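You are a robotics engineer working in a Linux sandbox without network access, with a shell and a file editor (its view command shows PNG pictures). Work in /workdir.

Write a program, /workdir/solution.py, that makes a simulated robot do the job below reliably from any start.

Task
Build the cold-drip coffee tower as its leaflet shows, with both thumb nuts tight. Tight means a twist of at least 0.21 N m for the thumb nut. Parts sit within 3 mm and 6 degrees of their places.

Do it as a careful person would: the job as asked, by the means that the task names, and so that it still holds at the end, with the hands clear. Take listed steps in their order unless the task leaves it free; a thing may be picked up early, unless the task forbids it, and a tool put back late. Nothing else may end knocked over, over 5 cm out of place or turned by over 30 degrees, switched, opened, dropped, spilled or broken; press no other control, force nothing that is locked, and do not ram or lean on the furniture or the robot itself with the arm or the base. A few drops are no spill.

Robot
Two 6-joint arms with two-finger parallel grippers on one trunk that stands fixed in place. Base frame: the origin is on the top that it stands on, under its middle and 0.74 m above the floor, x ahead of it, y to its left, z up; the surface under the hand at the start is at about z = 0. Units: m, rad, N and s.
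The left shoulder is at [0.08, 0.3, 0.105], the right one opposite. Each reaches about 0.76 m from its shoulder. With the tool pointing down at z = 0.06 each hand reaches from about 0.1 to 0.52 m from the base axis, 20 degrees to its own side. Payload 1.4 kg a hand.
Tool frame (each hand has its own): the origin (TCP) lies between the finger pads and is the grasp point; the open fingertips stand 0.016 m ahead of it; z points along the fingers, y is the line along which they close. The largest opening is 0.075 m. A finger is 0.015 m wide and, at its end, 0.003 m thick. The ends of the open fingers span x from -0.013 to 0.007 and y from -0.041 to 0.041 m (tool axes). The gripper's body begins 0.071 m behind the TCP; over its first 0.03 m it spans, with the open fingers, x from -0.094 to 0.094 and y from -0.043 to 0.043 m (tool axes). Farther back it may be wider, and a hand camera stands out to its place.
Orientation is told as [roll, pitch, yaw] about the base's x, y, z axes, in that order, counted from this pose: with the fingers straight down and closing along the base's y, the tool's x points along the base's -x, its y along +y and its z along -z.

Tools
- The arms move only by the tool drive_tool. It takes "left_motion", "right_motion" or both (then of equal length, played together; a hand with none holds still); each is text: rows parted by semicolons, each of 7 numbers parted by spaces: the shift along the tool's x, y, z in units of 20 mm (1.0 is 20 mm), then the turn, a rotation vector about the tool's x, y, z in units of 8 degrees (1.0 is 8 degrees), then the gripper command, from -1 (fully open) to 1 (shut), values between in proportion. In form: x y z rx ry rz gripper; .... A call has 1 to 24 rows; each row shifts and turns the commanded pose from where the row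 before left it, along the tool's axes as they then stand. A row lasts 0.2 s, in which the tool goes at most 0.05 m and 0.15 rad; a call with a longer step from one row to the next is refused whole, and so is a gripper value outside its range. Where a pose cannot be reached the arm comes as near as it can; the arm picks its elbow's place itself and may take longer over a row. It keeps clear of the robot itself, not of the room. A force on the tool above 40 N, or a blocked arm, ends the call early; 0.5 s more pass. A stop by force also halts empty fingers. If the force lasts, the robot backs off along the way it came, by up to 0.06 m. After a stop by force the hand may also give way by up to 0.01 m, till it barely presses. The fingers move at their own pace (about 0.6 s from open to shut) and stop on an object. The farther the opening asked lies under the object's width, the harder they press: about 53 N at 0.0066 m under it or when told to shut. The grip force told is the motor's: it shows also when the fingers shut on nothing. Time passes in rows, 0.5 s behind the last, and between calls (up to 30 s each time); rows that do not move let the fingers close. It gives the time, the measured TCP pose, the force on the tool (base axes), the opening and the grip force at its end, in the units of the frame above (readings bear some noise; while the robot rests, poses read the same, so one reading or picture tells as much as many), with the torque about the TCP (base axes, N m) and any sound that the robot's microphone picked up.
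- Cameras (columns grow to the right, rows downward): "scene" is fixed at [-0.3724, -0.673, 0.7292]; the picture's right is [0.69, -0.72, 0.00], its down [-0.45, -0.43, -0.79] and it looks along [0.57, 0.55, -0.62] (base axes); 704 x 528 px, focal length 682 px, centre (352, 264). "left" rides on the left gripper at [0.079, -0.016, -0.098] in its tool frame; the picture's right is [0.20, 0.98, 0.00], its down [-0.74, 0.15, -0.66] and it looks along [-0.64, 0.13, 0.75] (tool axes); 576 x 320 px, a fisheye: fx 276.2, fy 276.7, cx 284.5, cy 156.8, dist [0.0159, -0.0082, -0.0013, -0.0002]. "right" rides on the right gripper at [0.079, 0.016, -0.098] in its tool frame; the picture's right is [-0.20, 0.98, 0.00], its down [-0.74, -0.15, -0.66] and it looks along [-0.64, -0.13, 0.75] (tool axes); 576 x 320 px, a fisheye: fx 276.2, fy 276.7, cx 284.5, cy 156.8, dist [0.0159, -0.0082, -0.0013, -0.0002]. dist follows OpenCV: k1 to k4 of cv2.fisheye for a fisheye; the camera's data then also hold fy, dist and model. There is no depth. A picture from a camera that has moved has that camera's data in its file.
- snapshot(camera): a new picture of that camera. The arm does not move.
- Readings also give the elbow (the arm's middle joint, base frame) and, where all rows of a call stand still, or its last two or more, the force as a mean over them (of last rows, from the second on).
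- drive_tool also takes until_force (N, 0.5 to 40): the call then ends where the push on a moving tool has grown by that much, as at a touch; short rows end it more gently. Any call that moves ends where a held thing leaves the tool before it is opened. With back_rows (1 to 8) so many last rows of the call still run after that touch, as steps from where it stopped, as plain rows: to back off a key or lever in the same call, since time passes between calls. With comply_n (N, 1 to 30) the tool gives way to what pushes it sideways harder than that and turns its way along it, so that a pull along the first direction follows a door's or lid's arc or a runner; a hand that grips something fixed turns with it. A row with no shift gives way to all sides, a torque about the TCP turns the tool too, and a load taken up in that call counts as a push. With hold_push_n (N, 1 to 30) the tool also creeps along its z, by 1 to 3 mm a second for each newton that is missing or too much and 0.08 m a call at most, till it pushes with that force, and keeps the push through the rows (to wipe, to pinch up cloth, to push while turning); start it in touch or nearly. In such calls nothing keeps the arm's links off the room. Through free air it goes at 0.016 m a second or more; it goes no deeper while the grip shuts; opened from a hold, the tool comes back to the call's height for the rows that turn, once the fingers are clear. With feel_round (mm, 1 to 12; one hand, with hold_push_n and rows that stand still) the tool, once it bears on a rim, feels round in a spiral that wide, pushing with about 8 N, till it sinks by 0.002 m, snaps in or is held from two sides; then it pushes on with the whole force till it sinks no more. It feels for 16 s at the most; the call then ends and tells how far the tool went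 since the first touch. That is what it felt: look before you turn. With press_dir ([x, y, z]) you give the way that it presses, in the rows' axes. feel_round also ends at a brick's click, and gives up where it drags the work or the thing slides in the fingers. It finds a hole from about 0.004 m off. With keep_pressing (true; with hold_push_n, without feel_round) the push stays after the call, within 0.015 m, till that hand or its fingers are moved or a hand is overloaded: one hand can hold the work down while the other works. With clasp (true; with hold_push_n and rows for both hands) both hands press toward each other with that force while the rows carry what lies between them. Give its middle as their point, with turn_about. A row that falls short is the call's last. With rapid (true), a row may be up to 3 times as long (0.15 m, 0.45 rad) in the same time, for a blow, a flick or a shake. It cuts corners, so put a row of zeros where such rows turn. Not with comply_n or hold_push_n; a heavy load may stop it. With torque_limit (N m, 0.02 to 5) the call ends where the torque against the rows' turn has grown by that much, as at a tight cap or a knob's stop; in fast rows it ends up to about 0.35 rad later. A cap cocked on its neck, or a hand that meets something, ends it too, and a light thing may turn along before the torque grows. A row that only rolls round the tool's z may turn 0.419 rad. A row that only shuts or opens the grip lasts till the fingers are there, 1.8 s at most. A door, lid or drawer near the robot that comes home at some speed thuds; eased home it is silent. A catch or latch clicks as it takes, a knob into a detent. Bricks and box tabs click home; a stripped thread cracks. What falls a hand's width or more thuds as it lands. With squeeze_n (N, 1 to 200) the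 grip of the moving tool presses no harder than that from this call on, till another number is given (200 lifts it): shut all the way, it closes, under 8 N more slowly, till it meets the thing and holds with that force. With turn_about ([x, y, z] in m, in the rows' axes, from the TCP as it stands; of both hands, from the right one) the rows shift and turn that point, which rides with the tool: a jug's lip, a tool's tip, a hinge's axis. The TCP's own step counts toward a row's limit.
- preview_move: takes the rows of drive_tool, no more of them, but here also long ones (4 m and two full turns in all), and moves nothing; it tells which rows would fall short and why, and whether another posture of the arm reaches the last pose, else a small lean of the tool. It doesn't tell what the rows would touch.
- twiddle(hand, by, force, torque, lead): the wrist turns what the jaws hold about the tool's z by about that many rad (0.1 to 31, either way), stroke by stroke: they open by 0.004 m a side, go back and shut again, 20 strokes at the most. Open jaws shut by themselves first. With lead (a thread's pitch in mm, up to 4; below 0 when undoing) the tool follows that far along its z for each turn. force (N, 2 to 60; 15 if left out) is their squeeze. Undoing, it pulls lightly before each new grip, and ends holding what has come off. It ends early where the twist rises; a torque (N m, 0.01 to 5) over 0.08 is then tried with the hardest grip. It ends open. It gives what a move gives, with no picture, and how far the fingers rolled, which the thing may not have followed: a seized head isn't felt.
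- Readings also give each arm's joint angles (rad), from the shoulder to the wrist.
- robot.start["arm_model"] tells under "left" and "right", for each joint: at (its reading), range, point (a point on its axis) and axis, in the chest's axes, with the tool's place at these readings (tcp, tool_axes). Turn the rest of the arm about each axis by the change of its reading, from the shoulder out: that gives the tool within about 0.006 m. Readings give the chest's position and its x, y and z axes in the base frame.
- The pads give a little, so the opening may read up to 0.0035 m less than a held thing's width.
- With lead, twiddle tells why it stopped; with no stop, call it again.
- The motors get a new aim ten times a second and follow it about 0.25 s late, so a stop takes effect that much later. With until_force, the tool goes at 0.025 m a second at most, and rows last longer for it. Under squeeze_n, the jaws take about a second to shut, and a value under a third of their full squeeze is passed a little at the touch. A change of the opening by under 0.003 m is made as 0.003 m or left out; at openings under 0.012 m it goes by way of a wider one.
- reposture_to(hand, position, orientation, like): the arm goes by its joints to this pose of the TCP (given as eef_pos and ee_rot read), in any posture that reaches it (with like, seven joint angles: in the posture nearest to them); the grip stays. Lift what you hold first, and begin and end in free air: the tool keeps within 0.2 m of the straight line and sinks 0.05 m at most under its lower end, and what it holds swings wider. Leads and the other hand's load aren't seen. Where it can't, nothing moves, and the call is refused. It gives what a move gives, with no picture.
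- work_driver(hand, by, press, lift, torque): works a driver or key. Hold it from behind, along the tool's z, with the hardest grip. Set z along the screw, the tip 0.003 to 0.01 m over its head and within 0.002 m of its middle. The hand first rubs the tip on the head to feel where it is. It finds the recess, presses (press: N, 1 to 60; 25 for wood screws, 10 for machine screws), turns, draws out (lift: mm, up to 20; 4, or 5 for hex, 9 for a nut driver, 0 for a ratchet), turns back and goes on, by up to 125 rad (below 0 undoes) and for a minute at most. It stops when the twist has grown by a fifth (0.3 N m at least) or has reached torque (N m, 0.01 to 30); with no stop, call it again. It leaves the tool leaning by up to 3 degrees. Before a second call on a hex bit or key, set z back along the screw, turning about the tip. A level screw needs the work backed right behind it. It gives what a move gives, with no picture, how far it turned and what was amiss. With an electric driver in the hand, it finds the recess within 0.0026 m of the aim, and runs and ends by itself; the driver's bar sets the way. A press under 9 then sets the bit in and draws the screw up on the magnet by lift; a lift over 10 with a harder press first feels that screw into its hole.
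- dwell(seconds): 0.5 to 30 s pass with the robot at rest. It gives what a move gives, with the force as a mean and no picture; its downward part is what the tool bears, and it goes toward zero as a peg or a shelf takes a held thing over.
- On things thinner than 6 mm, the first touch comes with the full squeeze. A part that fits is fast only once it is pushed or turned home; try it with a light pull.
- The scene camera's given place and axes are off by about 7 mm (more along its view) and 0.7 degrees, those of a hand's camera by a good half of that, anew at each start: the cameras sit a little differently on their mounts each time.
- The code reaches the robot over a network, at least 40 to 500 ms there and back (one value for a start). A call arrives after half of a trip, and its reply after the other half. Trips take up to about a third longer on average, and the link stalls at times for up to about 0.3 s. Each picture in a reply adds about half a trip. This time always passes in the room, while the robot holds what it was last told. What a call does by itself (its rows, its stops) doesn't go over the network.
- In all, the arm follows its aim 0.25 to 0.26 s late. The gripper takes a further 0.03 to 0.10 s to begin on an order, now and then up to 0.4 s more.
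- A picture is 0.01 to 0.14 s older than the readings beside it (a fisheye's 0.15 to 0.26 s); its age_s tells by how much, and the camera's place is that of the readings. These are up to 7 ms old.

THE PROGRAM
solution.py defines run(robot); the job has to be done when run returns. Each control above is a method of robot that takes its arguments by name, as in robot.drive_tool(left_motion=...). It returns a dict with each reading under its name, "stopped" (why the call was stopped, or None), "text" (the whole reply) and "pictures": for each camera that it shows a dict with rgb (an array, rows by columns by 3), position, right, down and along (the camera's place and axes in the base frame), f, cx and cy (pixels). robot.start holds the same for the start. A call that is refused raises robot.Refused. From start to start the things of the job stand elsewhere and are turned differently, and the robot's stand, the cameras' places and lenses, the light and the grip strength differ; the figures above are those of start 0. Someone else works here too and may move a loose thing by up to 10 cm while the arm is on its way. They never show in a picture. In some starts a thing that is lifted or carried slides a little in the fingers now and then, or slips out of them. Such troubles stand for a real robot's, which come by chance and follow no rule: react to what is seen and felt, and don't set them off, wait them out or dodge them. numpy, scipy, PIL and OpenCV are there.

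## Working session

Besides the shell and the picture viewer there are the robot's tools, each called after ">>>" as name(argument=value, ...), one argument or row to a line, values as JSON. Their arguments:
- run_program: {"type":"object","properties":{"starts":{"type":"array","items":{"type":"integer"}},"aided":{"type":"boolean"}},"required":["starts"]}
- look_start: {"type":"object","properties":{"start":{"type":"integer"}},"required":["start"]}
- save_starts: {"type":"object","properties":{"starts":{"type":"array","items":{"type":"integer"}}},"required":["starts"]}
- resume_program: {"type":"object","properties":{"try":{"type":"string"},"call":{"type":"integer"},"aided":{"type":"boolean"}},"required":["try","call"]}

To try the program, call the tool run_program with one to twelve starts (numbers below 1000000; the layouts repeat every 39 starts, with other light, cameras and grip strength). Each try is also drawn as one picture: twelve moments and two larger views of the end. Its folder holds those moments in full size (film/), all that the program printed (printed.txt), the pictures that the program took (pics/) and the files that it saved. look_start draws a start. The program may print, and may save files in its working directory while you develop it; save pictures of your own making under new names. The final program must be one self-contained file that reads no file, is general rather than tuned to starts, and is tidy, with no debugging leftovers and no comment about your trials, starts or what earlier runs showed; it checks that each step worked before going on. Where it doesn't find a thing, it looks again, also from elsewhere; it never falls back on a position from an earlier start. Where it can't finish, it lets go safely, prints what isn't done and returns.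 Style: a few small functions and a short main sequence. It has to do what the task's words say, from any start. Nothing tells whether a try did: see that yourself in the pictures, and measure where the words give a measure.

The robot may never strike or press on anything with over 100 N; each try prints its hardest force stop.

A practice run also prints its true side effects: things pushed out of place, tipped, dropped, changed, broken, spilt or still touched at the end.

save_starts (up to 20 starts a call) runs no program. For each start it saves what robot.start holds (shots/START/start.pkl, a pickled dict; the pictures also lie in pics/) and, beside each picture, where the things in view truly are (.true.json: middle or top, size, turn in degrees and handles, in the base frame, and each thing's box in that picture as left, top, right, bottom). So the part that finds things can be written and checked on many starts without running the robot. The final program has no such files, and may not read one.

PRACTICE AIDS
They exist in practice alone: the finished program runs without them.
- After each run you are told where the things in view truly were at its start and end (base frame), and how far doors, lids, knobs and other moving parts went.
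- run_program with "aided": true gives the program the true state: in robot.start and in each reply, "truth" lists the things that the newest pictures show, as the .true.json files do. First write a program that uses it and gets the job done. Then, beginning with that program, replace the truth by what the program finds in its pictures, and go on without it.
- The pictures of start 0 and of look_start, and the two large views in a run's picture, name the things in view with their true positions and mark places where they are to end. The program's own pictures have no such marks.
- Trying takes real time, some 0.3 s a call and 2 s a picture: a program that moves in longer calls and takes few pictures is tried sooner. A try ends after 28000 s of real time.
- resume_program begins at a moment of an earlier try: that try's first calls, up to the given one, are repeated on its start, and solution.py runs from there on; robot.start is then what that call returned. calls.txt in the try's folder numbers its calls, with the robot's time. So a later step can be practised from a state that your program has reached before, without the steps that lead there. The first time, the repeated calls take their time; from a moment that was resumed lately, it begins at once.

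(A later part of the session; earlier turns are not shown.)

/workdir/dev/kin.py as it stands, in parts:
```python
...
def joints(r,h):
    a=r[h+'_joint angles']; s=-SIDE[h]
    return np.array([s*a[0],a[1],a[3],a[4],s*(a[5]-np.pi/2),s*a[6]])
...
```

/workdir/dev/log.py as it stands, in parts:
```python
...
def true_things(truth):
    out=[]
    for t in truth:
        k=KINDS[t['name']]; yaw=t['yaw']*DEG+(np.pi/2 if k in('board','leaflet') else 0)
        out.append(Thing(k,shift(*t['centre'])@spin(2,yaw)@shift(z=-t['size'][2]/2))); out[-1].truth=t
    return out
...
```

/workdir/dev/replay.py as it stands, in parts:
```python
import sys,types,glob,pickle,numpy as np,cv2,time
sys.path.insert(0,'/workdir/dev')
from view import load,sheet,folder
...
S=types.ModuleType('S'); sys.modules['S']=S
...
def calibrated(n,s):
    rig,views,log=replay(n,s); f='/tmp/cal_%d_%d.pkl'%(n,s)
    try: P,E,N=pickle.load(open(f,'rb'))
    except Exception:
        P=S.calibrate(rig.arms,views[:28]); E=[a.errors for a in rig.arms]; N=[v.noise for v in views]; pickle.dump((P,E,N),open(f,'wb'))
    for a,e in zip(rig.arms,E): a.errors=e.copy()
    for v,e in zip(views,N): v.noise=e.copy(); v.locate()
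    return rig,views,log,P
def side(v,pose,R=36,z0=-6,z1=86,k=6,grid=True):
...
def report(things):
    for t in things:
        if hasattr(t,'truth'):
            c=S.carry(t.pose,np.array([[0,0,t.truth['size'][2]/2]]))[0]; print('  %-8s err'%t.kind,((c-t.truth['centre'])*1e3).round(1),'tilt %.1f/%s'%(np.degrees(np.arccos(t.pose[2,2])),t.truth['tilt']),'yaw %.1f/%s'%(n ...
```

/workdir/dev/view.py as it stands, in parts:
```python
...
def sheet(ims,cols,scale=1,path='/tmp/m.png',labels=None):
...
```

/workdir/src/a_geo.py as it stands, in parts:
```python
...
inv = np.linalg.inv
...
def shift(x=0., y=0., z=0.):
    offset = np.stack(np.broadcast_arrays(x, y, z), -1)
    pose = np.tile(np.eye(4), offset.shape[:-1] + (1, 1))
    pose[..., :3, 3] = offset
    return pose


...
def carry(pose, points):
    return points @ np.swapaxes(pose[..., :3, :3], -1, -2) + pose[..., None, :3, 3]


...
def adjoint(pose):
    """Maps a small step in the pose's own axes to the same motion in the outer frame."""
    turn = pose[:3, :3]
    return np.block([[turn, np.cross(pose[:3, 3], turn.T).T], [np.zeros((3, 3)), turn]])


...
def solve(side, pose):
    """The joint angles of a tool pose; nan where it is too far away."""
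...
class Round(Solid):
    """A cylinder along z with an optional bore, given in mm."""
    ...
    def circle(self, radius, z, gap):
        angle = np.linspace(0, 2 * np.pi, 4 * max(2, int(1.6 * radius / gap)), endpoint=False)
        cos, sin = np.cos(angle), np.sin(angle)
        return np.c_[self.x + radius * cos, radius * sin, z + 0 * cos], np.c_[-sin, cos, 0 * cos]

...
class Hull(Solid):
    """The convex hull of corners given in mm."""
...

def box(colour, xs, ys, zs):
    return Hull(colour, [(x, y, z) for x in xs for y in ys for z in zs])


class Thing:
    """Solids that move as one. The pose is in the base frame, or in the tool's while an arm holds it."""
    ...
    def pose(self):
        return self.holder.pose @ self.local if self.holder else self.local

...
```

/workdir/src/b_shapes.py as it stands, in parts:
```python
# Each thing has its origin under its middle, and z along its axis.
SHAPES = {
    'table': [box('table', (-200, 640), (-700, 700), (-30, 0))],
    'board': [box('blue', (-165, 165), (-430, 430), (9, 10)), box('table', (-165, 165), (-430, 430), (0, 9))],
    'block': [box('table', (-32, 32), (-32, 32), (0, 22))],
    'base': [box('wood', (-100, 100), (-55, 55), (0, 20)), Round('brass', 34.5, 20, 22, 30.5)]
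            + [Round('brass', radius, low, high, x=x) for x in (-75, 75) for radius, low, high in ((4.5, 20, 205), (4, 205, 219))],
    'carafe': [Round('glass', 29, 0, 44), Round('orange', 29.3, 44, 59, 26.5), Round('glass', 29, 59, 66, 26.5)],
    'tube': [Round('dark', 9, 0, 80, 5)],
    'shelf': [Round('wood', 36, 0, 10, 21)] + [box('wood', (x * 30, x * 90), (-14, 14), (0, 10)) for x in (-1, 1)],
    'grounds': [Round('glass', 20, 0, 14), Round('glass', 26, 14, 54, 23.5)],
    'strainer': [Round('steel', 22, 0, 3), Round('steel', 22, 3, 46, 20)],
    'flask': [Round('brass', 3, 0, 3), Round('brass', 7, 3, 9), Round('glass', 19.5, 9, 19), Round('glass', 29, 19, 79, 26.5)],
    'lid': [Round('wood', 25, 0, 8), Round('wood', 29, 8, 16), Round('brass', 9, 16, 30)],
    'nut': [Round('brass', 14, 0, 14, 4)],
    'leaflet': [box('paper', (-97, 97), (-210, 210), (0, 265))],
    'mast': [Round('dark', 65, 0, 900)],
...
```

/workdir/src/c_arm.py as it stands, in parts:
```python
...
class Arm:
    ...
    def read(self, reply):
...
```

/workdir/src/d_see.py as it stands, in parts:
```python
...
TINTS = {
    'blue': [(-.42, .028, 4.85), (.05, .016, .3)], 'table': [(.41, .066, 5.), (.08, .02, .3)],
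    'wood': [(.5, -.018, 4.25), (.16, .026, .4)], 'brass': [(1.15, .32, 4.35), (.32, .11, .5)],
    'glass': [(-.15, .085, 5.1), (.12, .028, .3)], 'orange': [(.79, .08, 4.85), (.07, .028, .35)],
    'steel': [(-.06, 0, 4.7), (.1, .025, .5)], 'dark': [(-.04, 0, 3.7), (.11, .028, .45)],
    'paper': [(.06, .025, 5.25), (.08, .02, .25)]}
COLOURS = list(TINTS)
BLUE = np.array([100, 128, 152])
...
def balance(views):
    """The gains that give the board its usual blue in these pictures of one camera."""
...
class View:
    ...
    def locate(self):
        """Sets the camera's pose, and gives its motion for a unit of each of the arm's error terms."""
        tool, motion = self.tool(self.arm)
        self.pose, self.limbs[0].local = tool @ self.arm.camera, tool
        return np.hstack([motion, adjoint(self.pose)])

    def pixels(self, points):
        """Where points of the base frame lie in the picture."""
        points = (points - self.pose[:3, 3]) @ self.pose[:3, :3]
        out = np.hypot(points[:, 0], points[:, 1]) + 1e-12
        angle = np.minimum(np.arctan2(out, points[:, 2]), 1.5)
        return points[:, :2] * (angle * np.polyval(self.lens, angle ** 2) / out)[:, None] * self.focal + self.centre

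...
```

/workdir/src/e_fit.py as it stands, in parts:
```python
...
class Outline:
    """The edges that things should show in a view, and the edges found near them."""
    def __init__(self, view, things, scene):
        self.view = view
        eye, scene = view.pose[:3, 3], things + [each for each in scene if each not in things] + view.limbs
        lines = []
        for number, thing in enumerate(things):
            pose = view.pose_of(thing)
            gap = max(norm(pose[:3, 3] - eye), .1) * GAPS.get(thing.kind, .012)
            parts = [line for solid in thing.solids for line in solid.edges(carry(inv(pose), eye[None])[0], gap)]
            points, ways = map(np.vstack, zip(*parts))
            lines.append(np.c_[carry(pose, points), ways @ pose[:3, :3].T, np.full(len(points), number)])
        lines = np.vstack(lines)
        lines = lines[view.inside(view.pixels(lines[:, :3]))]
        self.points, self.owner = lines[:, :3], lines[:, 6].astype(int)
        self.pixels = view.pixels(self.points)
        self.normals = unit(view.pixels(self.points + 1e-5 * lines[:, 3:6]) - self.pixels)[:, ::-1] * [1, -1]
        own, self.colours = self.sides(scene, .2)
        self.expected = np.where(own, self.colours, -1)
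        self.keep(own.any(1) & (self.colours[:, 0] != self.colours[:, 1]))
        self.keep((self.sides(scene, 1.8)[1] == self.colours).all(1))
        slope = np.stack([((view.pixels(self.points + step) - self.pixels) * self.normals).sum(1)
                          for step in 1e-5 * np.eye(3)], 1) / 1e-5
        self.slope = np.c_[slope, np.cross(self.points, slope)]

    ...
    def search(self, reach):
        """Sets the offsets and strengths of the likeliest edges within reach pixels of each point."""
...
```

View /tmp/m.png

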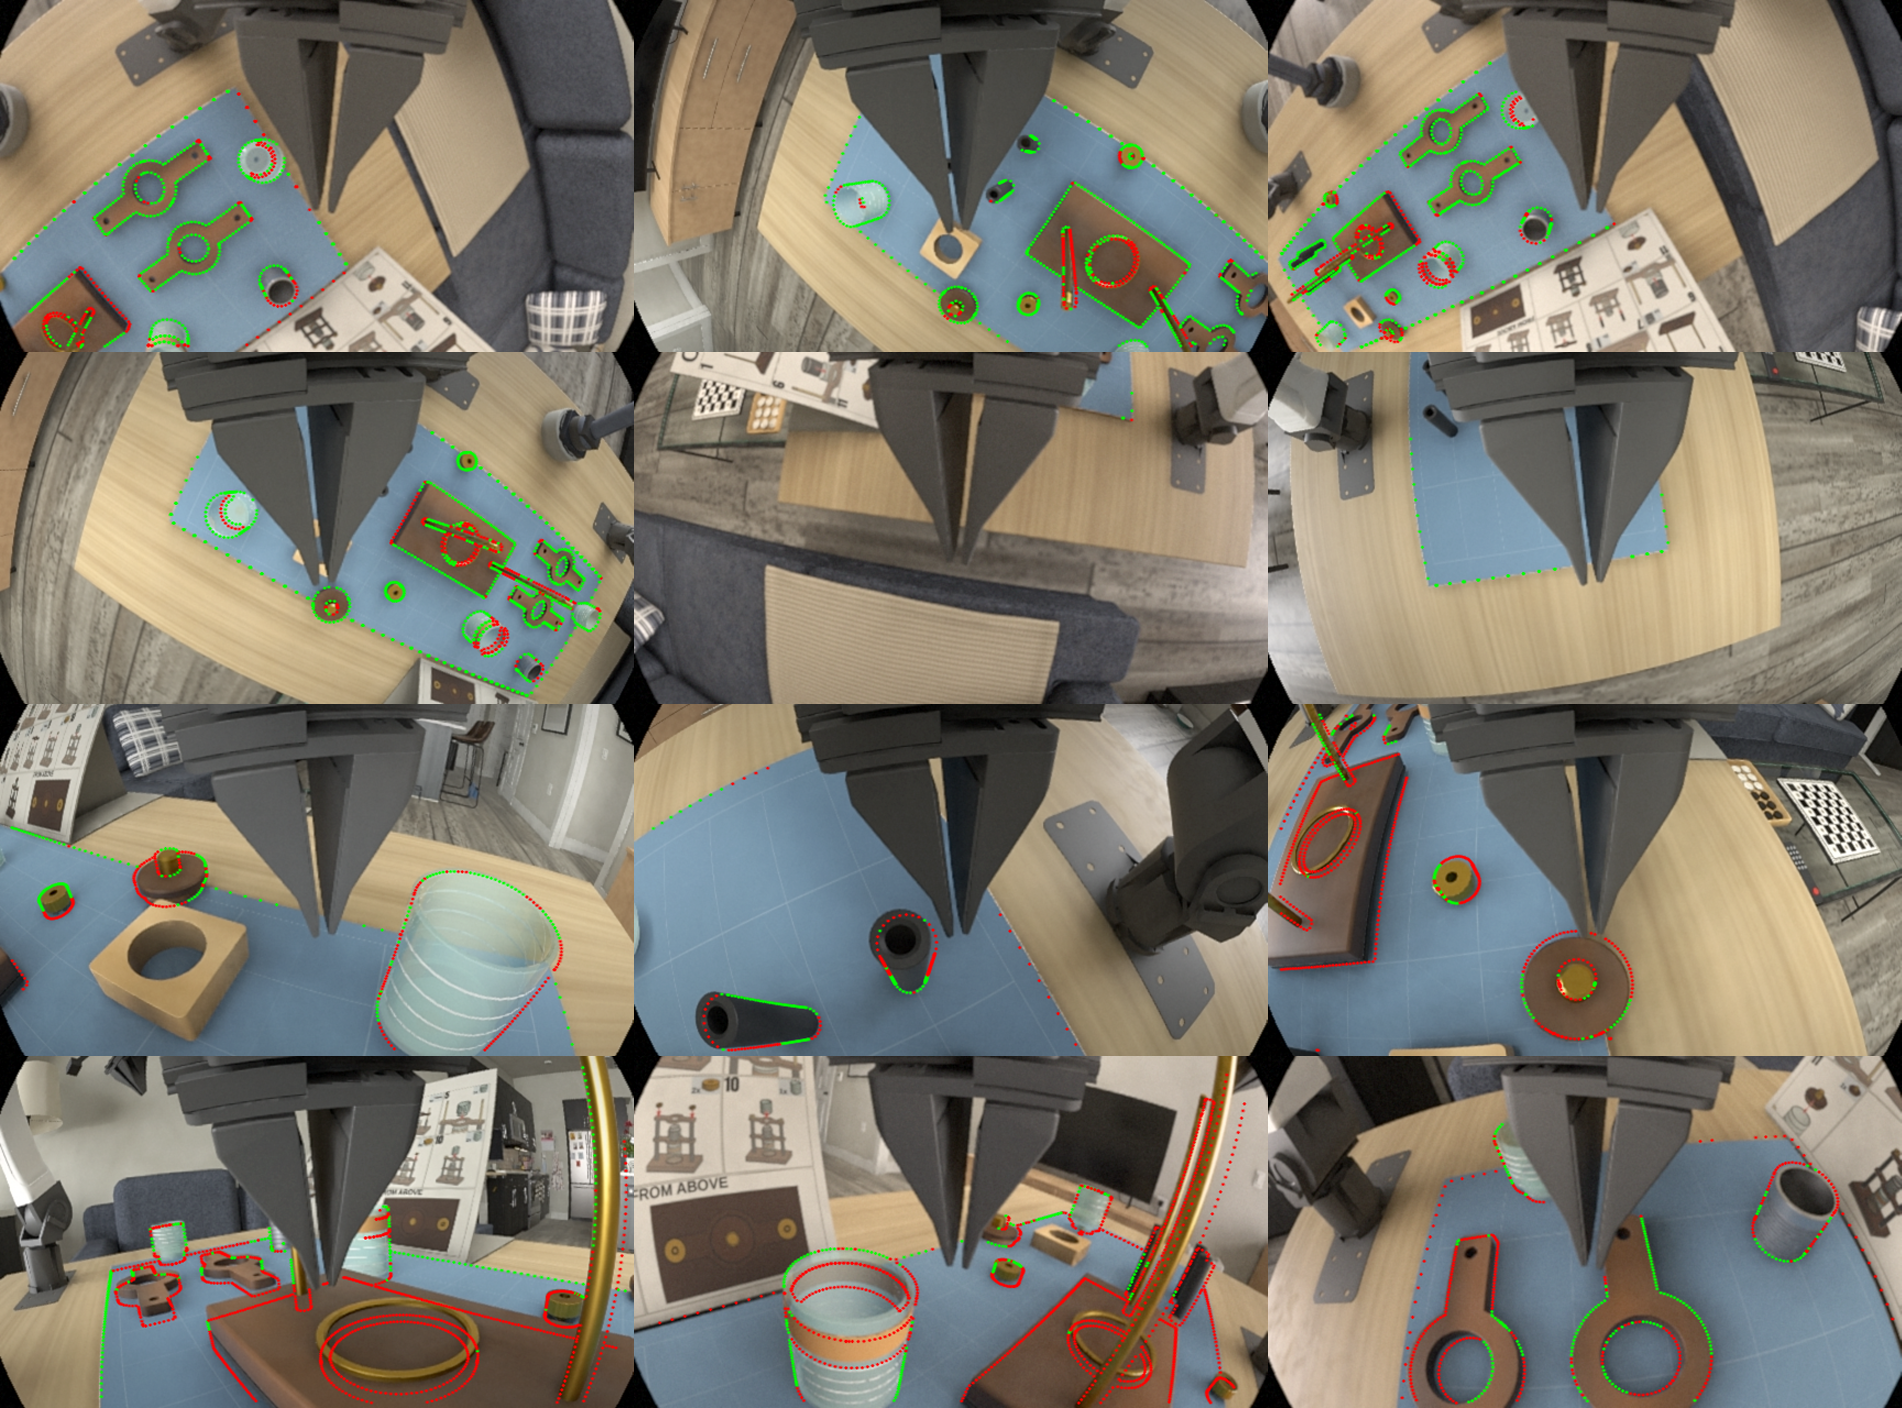

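```bash
cd /workdir; cat >> dev/replay.py <<'E'
from scipy.linalg import block_diag
def free_views(n,s,iters=2,verbose=False):
    "camera poses from outlines alone, things held near their true places"
    rig,V,log,P=calibrated(n,s); T=[t for t in S.true_things(log[0][2]['truth']) if t.kind!='leaflet' and t.truth['tilt']<1]; sc=T+[S.Thing('table',np.eye(4))]+[S.Thing('x',t.local@S.shift(z=0),[S.Round('paper',55 if t.kind!='shelf' else 100,-20,80)]) for t in S.true_things(log[0][2]['truth']) if t.truth['tilt']>=1]
    for a in rig.arms: a.gains=S.balance([v for v in V[:28] if v.arm is a])
    T0=[t.local for t in T]; P=block_diag(P*4,*[np.diag(np.array([3e-4,3e-4,1e-5,1e-5,1e-5,.005])**2) for t in T])
    S.fit(V[:28],T,sc,rig.arms,P,rounds=4,noise=2)
    for t,p in zip(T,T0): t.local=p
    for it in range(iters):
        for v in V:
            v.locate()
            if len(S.Outline(v,T,sc).owner)<150: v.n=0; continue
            e=v.arm.errors; sp=np.full(30,1e-7); sp[S.MOUNT]=[.004]*3+[.012]*3 if it==0 else [.002]*3+[.005]*3
            C,sup=S.fit([v],T,sc,[v.arm],np.diag(np.r_[sp,np.full(6*len(T),1e-7)]**2),rounds=4); v.locate(); cam=v.pose; v.arm.errors=e; v.C=C[24:30,24:30]
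            r,m=v.joints[v.arm]; v.noise=S.solve(v.arm.side,cam@S.inv(v.arm.camera))-r-m@e[:24]; v.locate(); v.n=sum(a*b for a,b in sup.values()); v.sup=v.n/sum(a for a,b in sup.values())
        S.fit([v for v in V if v.n],T,sc,[],np.diag(np.tile([1e-4,1e-4,1e-6,1e-6,1e-6,.002],len(T))**2),rounds=1,noise=3)
    return rig,V,T,sc
def plane(v,pose,z,R=45,k=6,cx=0,RY=None):
    RY=RY or R; x,y=np.meshgrid(np.arange(-R*k,R*k)/k+cx,np.arange(RY*k,-RY*k,-1)/k)
    uv=v.pixels(S.carry(pose,np.stack([x,y,z+0*x],-1).reshape(-1,3)*1e-3)).reshape(*x.shape,2).astype('f')
    m=cv2.remap(v.rgb,uv[...,0],uv[...,1],cv2.INTER_CUBIC); m=(255*(m/255.)**.7).astype('u1')
    for yy in range(-RY//5*5+5,RY,5):
        for xx in range(-(-(cx-R)//5)*5,cx+R,5): cv2.circle(m,((xx+R-cx)*k,(RY-yy)*k),1+(xx==0 or yy==0),(255,0,0),-1)
    return m
E
cat > /tmp/g.py <<'E'
import sys; sys.path.insert(0,'/workdir/dev')
from replay import *
t0=time.time(); rig,V,TT,sc=free_views(9,35); print(time.time()-t0); report(TT); print([(v.i,round(v.sup,2)) for v in V if v.n])
T={t.kind:t for t in TT[::-1]}; W={v.i:v for v in V}
sheet([side(W[i],T[k].pose,k=5) for k,i in [('flask',69),('flask',71),('flask',89),('flask',49),('carafe',162),('carafe',183),('grounds',164),('grounds',208),('strainer',143),('strainer',204)]],5)
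B=T['base'].pose; rod=B@S.shift(.075,0,.15); nuts=[t for t in TT if t.kind=='nut']
sheet([side(W[132],rod,R=18,z0=40,z1=76,k=10),side(W[89],T['lid'].pose,R=30,z0=-15,z1=45,k=6),side(W[108],nuts[0].pose,R=18,z0=-10,z1=26,k=10),side(W[69],T['tube'].pose,R=18,z0=54,z1=90,k=10),side(W[108],B,R=45,z0=-35,z1=55,k=4),
 plane(W[121],nuts[0].pose,14,18,10),plane(W[84],T['tube'].pose,80,18,10),plane(W[129],B,22,45,4),plane(W[219],T['grounds'].pose,54,30,6),plane(W[200],T['strainer'].pose,46,30,6),
 plane(W[177],[t for t in TT if t.kind=='shelf'][1].pose,10,45,4),plane(W[177],T['shelf'].pose,10,22,8,cx=-75),plane(W[177],T['shelf'].pose,10,22,8,cx=75),plane(W[65],T['flask'].pose,79,36,5),plane(W[103],T['lid'].pose,16,36,5)],5,path='/tmp/m2.png')
E
python /tmp/g.py
```

```text
37.69562292098999
  base     err [0.1 0.1 0. ] tilt 0.0/0 yaw -90.3/-90.0 
  carafe   err [ 0.1 -0.   0. ] tilt 0.0/0  
  tube     err [0. 0. 0.] tilt 0.0/0  
  tube     err [ 0.1 -0.1 -0. ] tilt 0.0/0  
  tube     err [-0.1  0.   0. ] tilt 0.0/0  
  tube     err [ 0.1 -0.1  0. ] tilt 0.0/0  
  shelf    err [-0.2 -0.1  0. ] tilt 0.0/0 yaw -90.1/-90.0 
  shelf    err [-0.1  0.1 -0. ] tilt 0.0/0 yaw -90.2/-90.0 
  grounds  err [-0.1  0.   0. ] tilt 0.0/0  
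  strainer err [ 0.1  0.  -0. ] tilt 0.0/0  
  flask    err [ 0.1 -0.1  0. ] tilt 0.0/0  
  lid      err [-0.  0. -0.] tilt 0.0/0  
  nut      err [-0.1  0.  -0. ] tilt 0.0/0  
  nut      err [ 0. -0. -0.] tilt 0.0/0  
  board    err [ 0.3  0.  -0. ] tilt 0.0/0 yaw -0.2/-90.0 
[(6, np.float64(0.59)), (7, np.float64(0.75)), (9, np.float64(0.67)), (10, np.float64(0.72)), (12, np.float64(0.57)), (13, np.float64(0.54)), (15, np.float64(0.63)), (16, np.float64(0.65)), (18, np.float64(0.6)), (19, np.float64(0.67)), (21, np.float64(0.61)), (22, np.float64(0.66)), (28, np.float64(0.64)), (29, np.float64(0.69)), (35, np.float64(0.8)), (37, np.float64(0.55)), (38, np.float64(0.68)), (40, np.float64(0.59)), (41, np.float64(0.65)), (43, np.float64(0.57)), (44, np.float64(0.61)), (54, np.float64(0.61)), (65, np.float64(0.58)), (69, np.float64(0.52)), (71, np.float64(0.56)), (74, np.float64(0.55)), (84, np.float64(0.84)), (89, np.float64(0.63)), (91, np.float64(0.56)), (94, np.float64(0.75)), (103, np.float64(0.41)), (108, np.float64(0.4)), (110, np.float64(0.46)), (113, np.float64(0.44)), (121, np.float64(0.49)), (125, np.float64(0.45)), (129, np.float64(0.45)), (140, np.float64(0.57)), (143, np.float64(0.59)), (145, np.float64(0.59)), (148, np.float64(0.45)), (158, np.float64(0.42)), (162, np.float64(0.62)), (164, np.float64(0.64)), (168, np.float64(0.51)), (177, np.float64(0.58)), (183, np.float64(0.47)), (186, np.float64(0.71)), (189, np.float64(0.47)), (200, np.float64(0.45)), (204, np.float64(0.65)), (208, np.float64(0.63)), (210, np.float64(0.54)), (219, np.float64(0.48))]
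```

View /tmp/m.png

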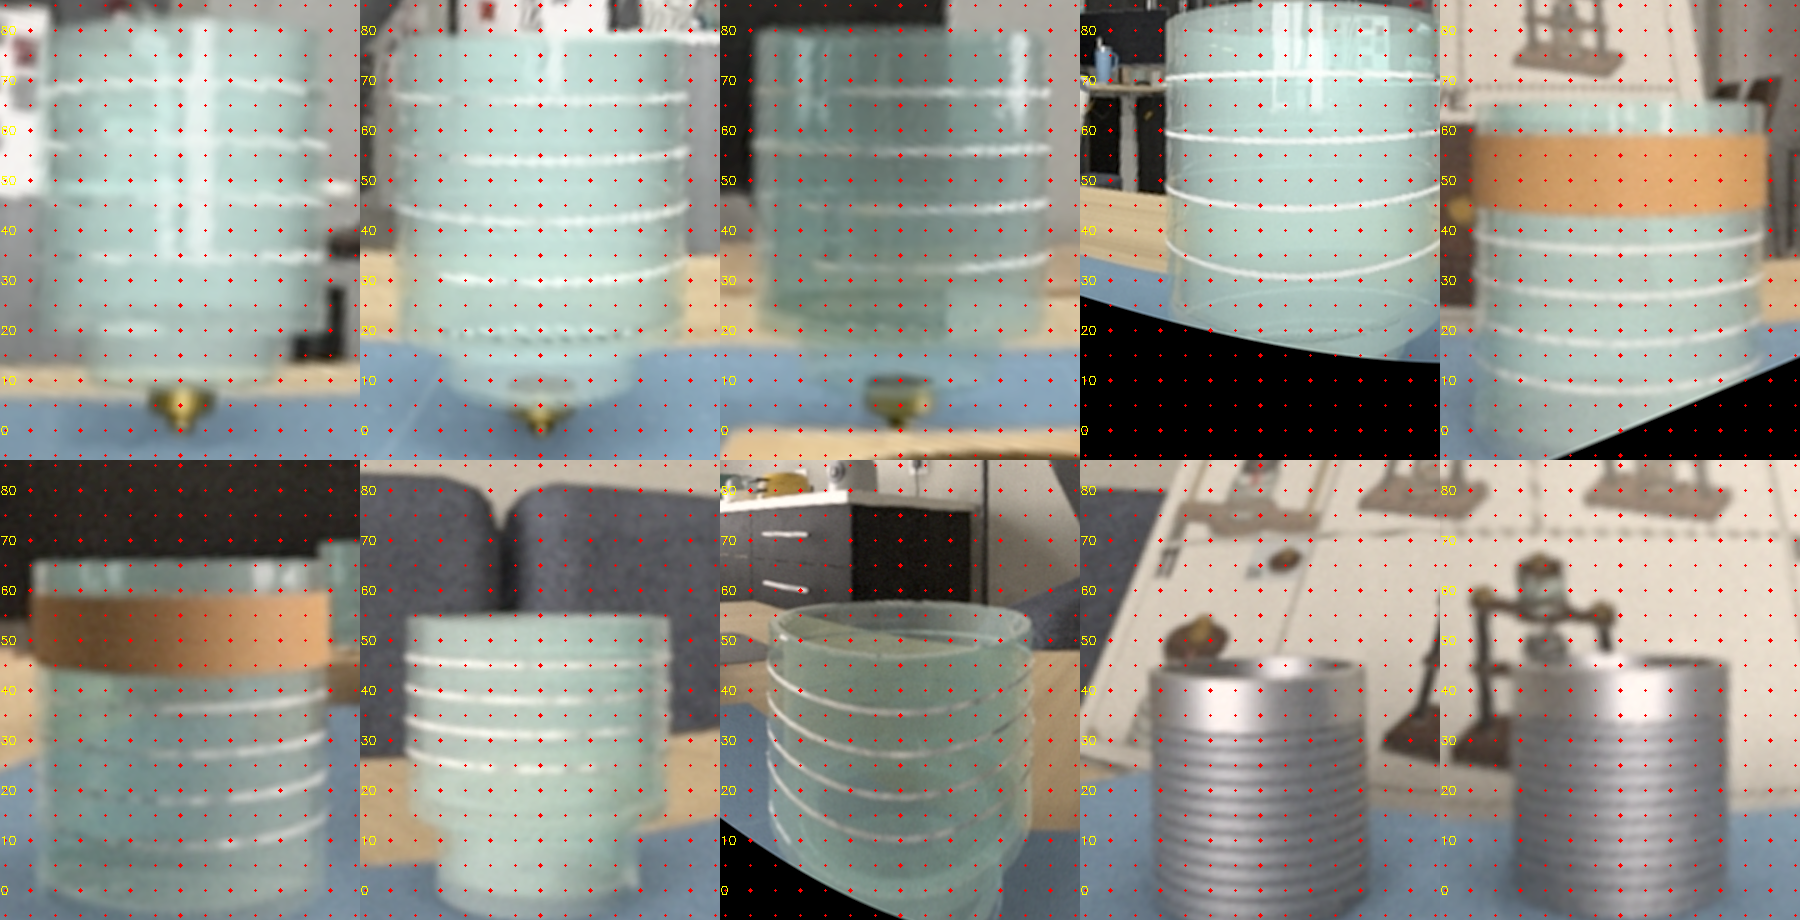

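View /tmp/m2.png

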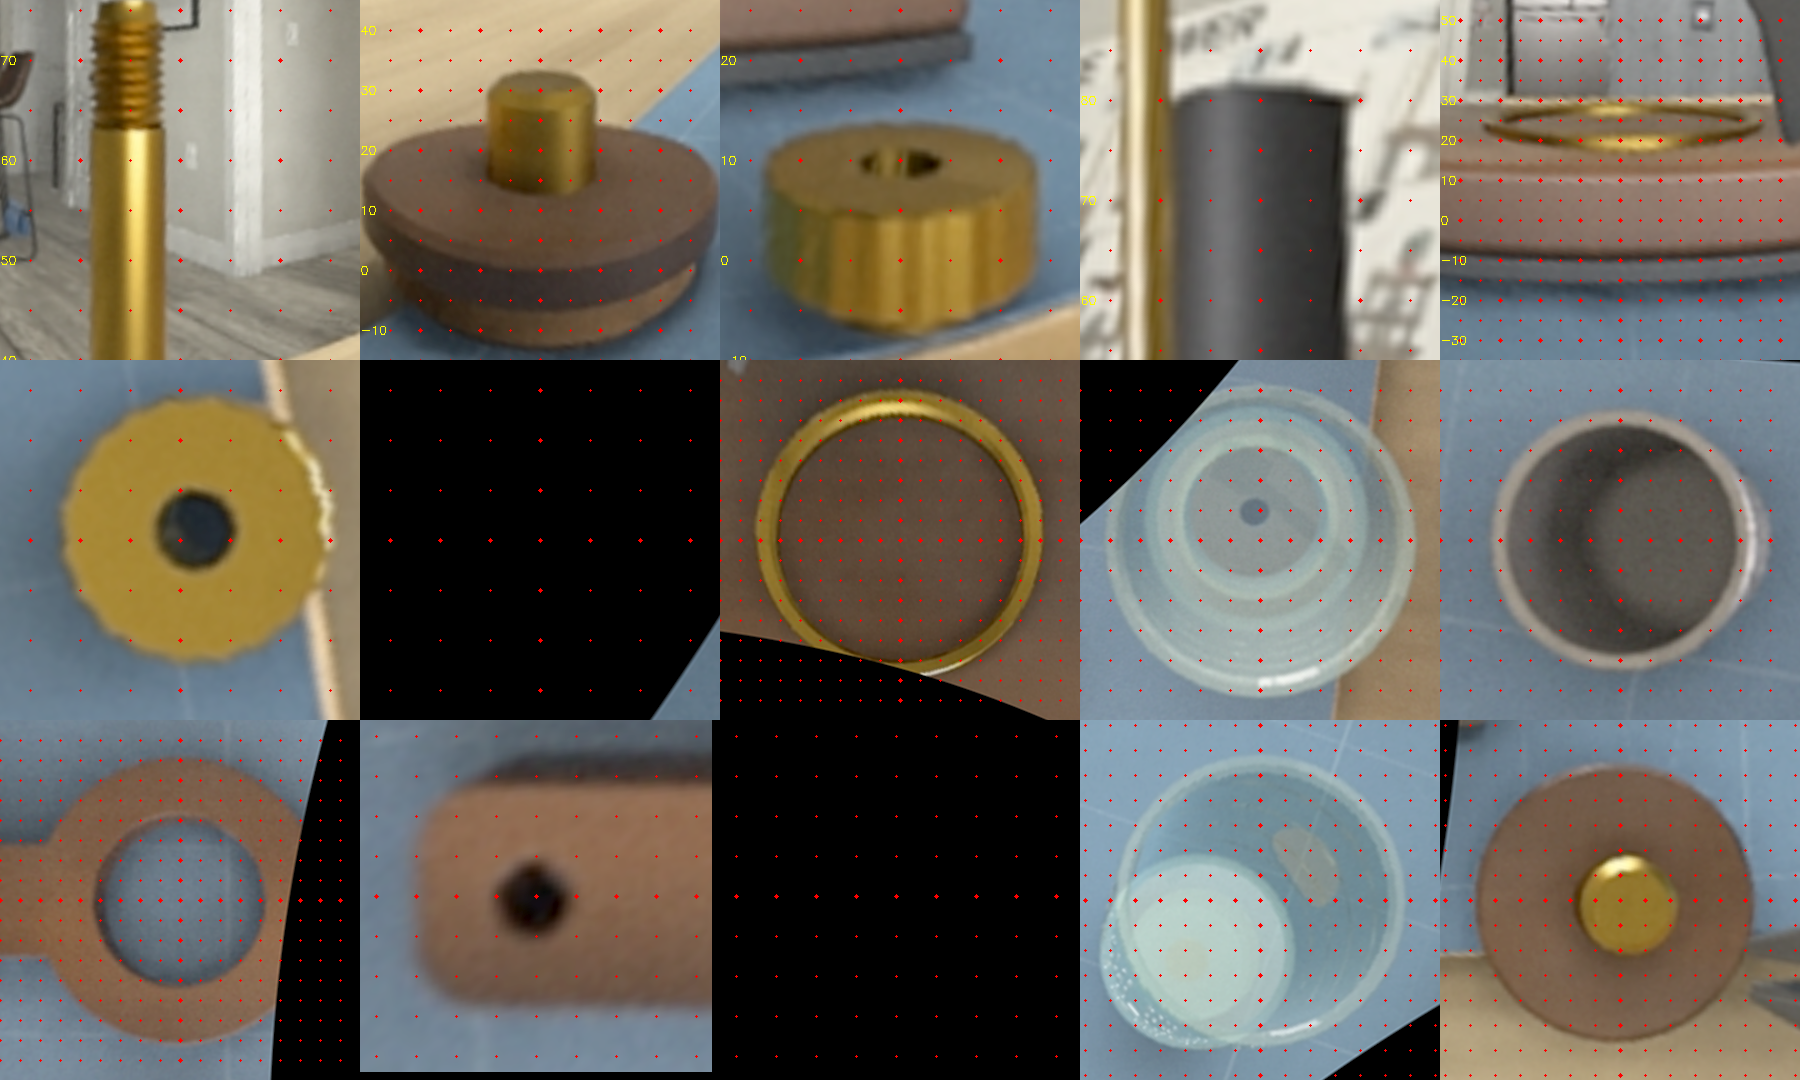

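```bash
cd /workdir; python - <<'E'
p='src/a_geo.py'; s=open(p).read()
s=s.replace('''def box(colour, xs, ys, zs):
    return Hull(colour, [(x, y, z) for x in xs for y in ys for z in zs])
''','''def box(colour, xs, ys, zs, bevels=((0, 0, 0),)):
    """A box whose corners are drawn in by each of the bevels."""
    return Hull(colour, [(xs[i] + dx * (1 - 2 * i), ys[j] + dy * (1 - 2 * j), zs[k] + dz * (1 - 2 * k))
                         for i, j, k in np.ndindex(2, 2, 2) for dx, dy, dz in bevels])
''')
open(p,'w').write(s)
p='src/b_shapes.py'; s=open(p).read()
a=s.index('SHAPES = {'); b=s.index("    'leaflet'")
s=s[:a]+'''SHAPES = {
    'table': [box('table', (-200, 640), (-700, 700), (-30, 0))],
    'board': [box('blue', (-165, 165), (-430, 430), (9.9, 10)), box('table', (-165, 165), (-430, 430), (0, 9.9))],
    'base': [box('dark', (-100, 100), (-55, 55), (0, 4)),
             box('wood', (-100, 100), (-55, 55), (4, 24), 1.5 * (1 - np.eye(3))), Round('vague', 36.5, 23, 28, 30)]
            + [Round('brass', *part, x=x) for x in (-75, 75) for part in ((4, 24, 206), (3.6, 206, 217), (2.8, 217, 219))],
    'carafe': [Round('glass', 28.9, 0, 66, 26.5), Round('glass', 27, 0, 3), Round('orange', 29.3, 44, 59, 28.8)],
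    'tube': [Round('dark', 9, 0, 80, 5)],
    'shelf': [Round('wood', 36, 0, 10, 21.3)] + [box('wood', xs, (-14, 14), (0, 10), 3.5 * np.eye(3)[:2]) for xs in ((-90, -28), (28, 90))],
    'grounds': [Round('glass', 20, 0, 16), Round('glass', 26, 16, 54, 23.5)],
    'strainer': [Round('steel', 21.4, 0, 3), Round('steel', 21.5, 3, 46, 19.5)],
    'flask': [Round('brass', 2.5, 0, 4), Round('brass', 6.5, 4, 9), Round('glass', 20, 9, 21), Round('glass', 29, 21, 79, 26.5)],
    'lid': [Round('wood', 25.5, 0, 8), Round('wood', 29, 8, 14), Round('brass', 9, 14, 28), Round('brass', 7, 28, 30)],
    'nut': [Round('brass', 13.7, 0, 14, 4)],
'''+s[b:]
open(p,'w').write(s)
p='src/d_see.py'; s=open(p).read()
s=s.replace("COLOURS = list(TINTS)","COLOURS = [*TINTS, 'vague']")
open(p,'w').write(s)
p='src/e_fit.py'; s=open(p).read()
s=s.replace("(self.colours[:, 0] != self.colours[:, 1]))","(self.colours[:, 0] != self.colours[:, 1]) & (self.colours.max(1) < len(TINTS)))")
open(p,'w').write(s)
E
cat > dev/dims.py <<'E'
import sys; sys.path.insert(0,'/workdir/dev')
from replay import *
import scipy.sparse as sp
def dims_of(kind):
    D=set()
    for s in S.SHAPES[kind]:
        if s.colour=='vague': continue
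        if isinstance(s,S.Round):
            D|={('r',round(s.radius*1e3,2),abs(round(s.x*1e3))),('z',round(s.low*1e3,2),0),('z',round(s.high*1e3,2),0)}
            if s.bore: D.add(('r',round(s.bore*1e3,2),0))
        else:
            hi,lo=s.points.max(0)*1e3,s.points.min(0)*1e3
            D|={('X',round(max(hi[0],-lo[0]),2),s.colour),('Y',round(hi[1],2),s.colour),('Z',round(hi[2],2),s.colour),('Z',round(lo[2],2),s.colour)}
    if kind=='base': D.add(('c',75,0))
    return sorted(D,key=str)
runs=[free_views(9,35),free_views(9,0)]
keys=[(k,d) for k in ['board','base','carafe','tube','shelf','grounds','strainer','flask','lid','nut'] for d in dims_of(k)]; nd=len(keys)+9
rows=[];F=[];St=[];sig=[1.5e-3]*len(keys)+[.3]*9; C=[]
for rig,V,T,sc in runs:
    t0=len(sig); sig+=[3e-4,3e-4,5e-5,1e-6,1e-6,.005]*len(T)
    for v in V:
        if not v.n: continue
        v0=len(sig); sig+=[.002]*3+[.006]*3; o=S.Outline(v,T,sc); o.search(5); n=len(o.owner); J=np.zeros((n,nd)); K=np.zeros((n,6*len(T)))
        for i,t in enumerate(T):
            m=np.flatnonzero(o.owner==i); p=S.carry(S.inv(t.pose),o.points[m])*1e3; g=o.slope[m,:3]@t.pose[:3,:3]; K[m,6*i:6*i+6]=o.slope[m]@S.adjoint(t.pose); cols=o.expected[m]
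            for j,(k,(ty,val,c)) in enumerate(keys):
                if k!=t.kind: continue
                if ty=='r': d=np.c_[p[:,0]-np.sign(p[:,0])*c,p[:,1]]; r=np.hypot(*d.T); J[m,j]=(abs(r-val)<.01)*(g[:,:2]*d).sum(1)/r
                elif ty=='z': J[m,j]=(abs(p[:,2]-val)<.01)*g[:,2]*(1 if k!='base' else np.hypot(abs(p[:,0])-75,p[:,1])<5)*(k!='shelf' or np.hypot(p[:,0],p[:,1])<36.1)
                elif ty=='c': J[m,j]=(np.hypot(abs(p[:,0])-75,p[:,1])<5)*g[:,0]*np.sign(p[:,0])
                else:
                    ax='XYZ'.index(ty); on=(abs(abs(p[:,ax])-val)<(1.6 if k=='base' and c=='wood' else .01))&(cols==S.COLOURS.index(c)).any(1)&(np.hypot(p[:,0],p[:,1])>36.1)
                    J[m,j]=on*g[:,ax]*(np.sign(p[:,ax]) if ax<2 else 1)
        one=(o.expected>=0).sum(1)==1; J[np.flatnonzero(one),len(keys)+o.expected.max(1)[one]]=np.where(o.expected[one,0]>=0,1,-1)
        rows.append((J,t0,K,v0,-o.slope@S.adjoint(v.pose))); F.append(o.found); St.append(o.strength); C.append(o.expected.max(1))
sig=np.array(sig); N=len(sig)
A=sp.vstack([sp.hstack([sp.csr_matrix(J),sp.csr_matrix((len(J),t0-nd)),sp.csr_matrix(K),sp.csr_matrix((len(J),v0-t0-K.shape[1])),sp.csr_matrix(Q),sp.csr_matrix((len(J),N-v0-6))]) for J,t0,K,v0,Q in rows]).tocsr(); F=np.vstack(F); St=np.vstack(St); C=np.concatenate(C)
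for j,(k,d) in enumerate(keys):
    if d[1]==0 and k!='board' or (k,d[1]) in[('board',10),('board',9.9),('tube',9),('tube',80),('shelf',36),('shelf',90),('lid',29),('grounds',26),('flask',29),('carafe',28.9)]: sig[j]=1e-4
x=np.zeros(N)
for w in [2.5,2.5,2,2,1.5,1.5,1,1,.7,.7,.7,.7]:
    sh=St*np.exp(-((F-(A@x)[:,None])/w)**2/2); tr=sh.sum(1)/(sh.sum(1)+.15); tg=(sh*F).sum(1)/(sh.sum(1)+1e-12)
    H=(A.T@sp.diags(tr)@A).toarray()+np.diag(sig**-2); x=np.linalg.solve(H,A.T@(tr*tg))
sd=np.sqrt(np.diag(np.linalg.inv(H))); last=None
for j,(k,d) in enumerate(keys):
    if sd[j]<1e-3: print(('\n'+k+': ' if k!=last else '')+'%s%s%s->%.2f(%.2f)'%(d[0],d[1],d[2] if isinstance(d[2],str) else '',d[1]+x[j]*1e3,sd[j]*1e3),end='  '); last=k
r=tg-A@x
print('\n',[(c,'dil %.2f'%x[len(keys)+i],'rms %.2f'%np.sqrt((tr*r*r)[C==i].sum()/(tr[C==i].sum()+1e-9)),'sup %.2f'%tr[C==i].mean()) for i,c in enumerate(S.COLOURS[:8])])
E
python dev/dims.py 2>&1 | grep -v Warn
```

```text
  r,m=v.joints[v.arm]; v.noise=S.solve(v.arm.side,cam@S.inv(v.arm.camera))-r-m@e[:24]; v.locate(); v.n=sum(a*b for a,b in sup.values()); v.sup=v.n/sum(a for a,b in sup.values())

board: X165.0blue->164.17(0.07)  X165.0table->165.13(0.09)  Y430.0blue->429.80(0.12)  Y430.0table->430.50(0.19)  Z10.0blue->9.66(0.05)  Z9.9blue->9.67(0.05)  Z9.9table->9.68(0.07)  
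base: X100.0dark->98.94(0.14)  X100.0wood->99.76(0.05)  Y55.0dark->54.35(0.08)  Y55.0wood->54.77(0.04)  Z0.0dark->0.08(0.07)  Z24.0wood->24.73(0.06)  Z4.0dark->4.76(0.14)  Z4.0wood->6.45(0.14)  c75->75.10(0.04)  r2.8->3.13(0.12)  r3.6->4.05(0.06)  r4.0->3.97(0.02)  z206.0->206.27(0.30)  z217.0->215.79(0.27)  z219.0->218.04(0.18)  z24.0->24.51(0.10)  
carafe: r26.5->26.98(0.90)  r27.0->27.26(0.51)  r28.8->29.17(0.12)  r28.9->28.92(0.04)  r29.3->29.62(0.08)  z0.0->0.48(0.08)  z3.0->3.51(0.74)  z44.0->45.36(0.07)  z59.0->59.34(0.07)  z66.0->65.44(0.07)  
tube: r5.0->4.55(0.75)  r9.0->9.02(0.02)  z0.0->-0.20(0.06)  z80.0->79.69(0.06)  
shelf: X90.0wood->89.86(0.06)  Y14.0wood->14.00(0.03)  Z0.0wood->-0.32(0.06)  Z10.0wood->9.36(0.06)  r21.3->21.38(0.04)  r36.0->35.93(0.03)  z0.0->-0.29(0.06)  z10.0->9.39(0.06)  
grounds: r20.0->19.90(0.05)  r23.5->23.77(0.07)  r26.0->26.02(0.03)  z0.0->0.02(0.08)  z16.0->16.12(0.09)  z54.0->53.68(0.07)  
strainer: r19.5->20.65(0.95)  r21.4->21.42(0.10)  r21.5->21.60(0.06)  z0.0->0.14(0.08)  z3.0->2.77(0.46)  z46.0->44.94(0.09)  
flask: r2.5->2.45(0.34)  r20.0->19.85(0.08)  r26.5->27.27(0.10)  r29.0->28.82(0.04)  r6.5->7.29(0.51)  z0.0->-0.03(0.10)  z21.0->20.09(0.11)  z4.0->3.63(0.46)  z79.0->78.04(0.08)  z9.0->10.43(0.13)  
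lid: r25.5->25.11(0.08)  r29.0->28.81(0.04)  r7.0->7.08(0.19)  r9.0->8.80(0.04)  z0.0->0.06(0.08)  z14.0->13.67(0.08)  z28.0->27.85(0.14)  z30.0->29.66(0.15)  z8.0->7.03(0.16)  
nut: r13.7->13.68(0.03)  r4.0->3.80(0.11)  z0.0->1.12(0.07)  z14.0->13.53(0.07)  
 [('blue', 'dil -0.23', 'rms 0.21', 'sup 0.76'), ('table', 'dil 0.05', 'rms 0.29', 'sup 0.65'), ('wood', 'dil -0.20', 'rms 0.37', 'sup 0.76'), ('brass', 'dil -0.50', 'rms 0.50', 'sup 0.57'), ('glass', 'dil -0.15', 'rms 0.50', 'sup 0.65'), ('orange', 'dil -0.15', 'rms 0.31', 'sup 0.56'), ('steel', 'dil 0.36', 'rms 0.50', 'sup 0.58'), ('dark', 'dil -0.39', 'rms 0.39', 'sup 0.67')]
```

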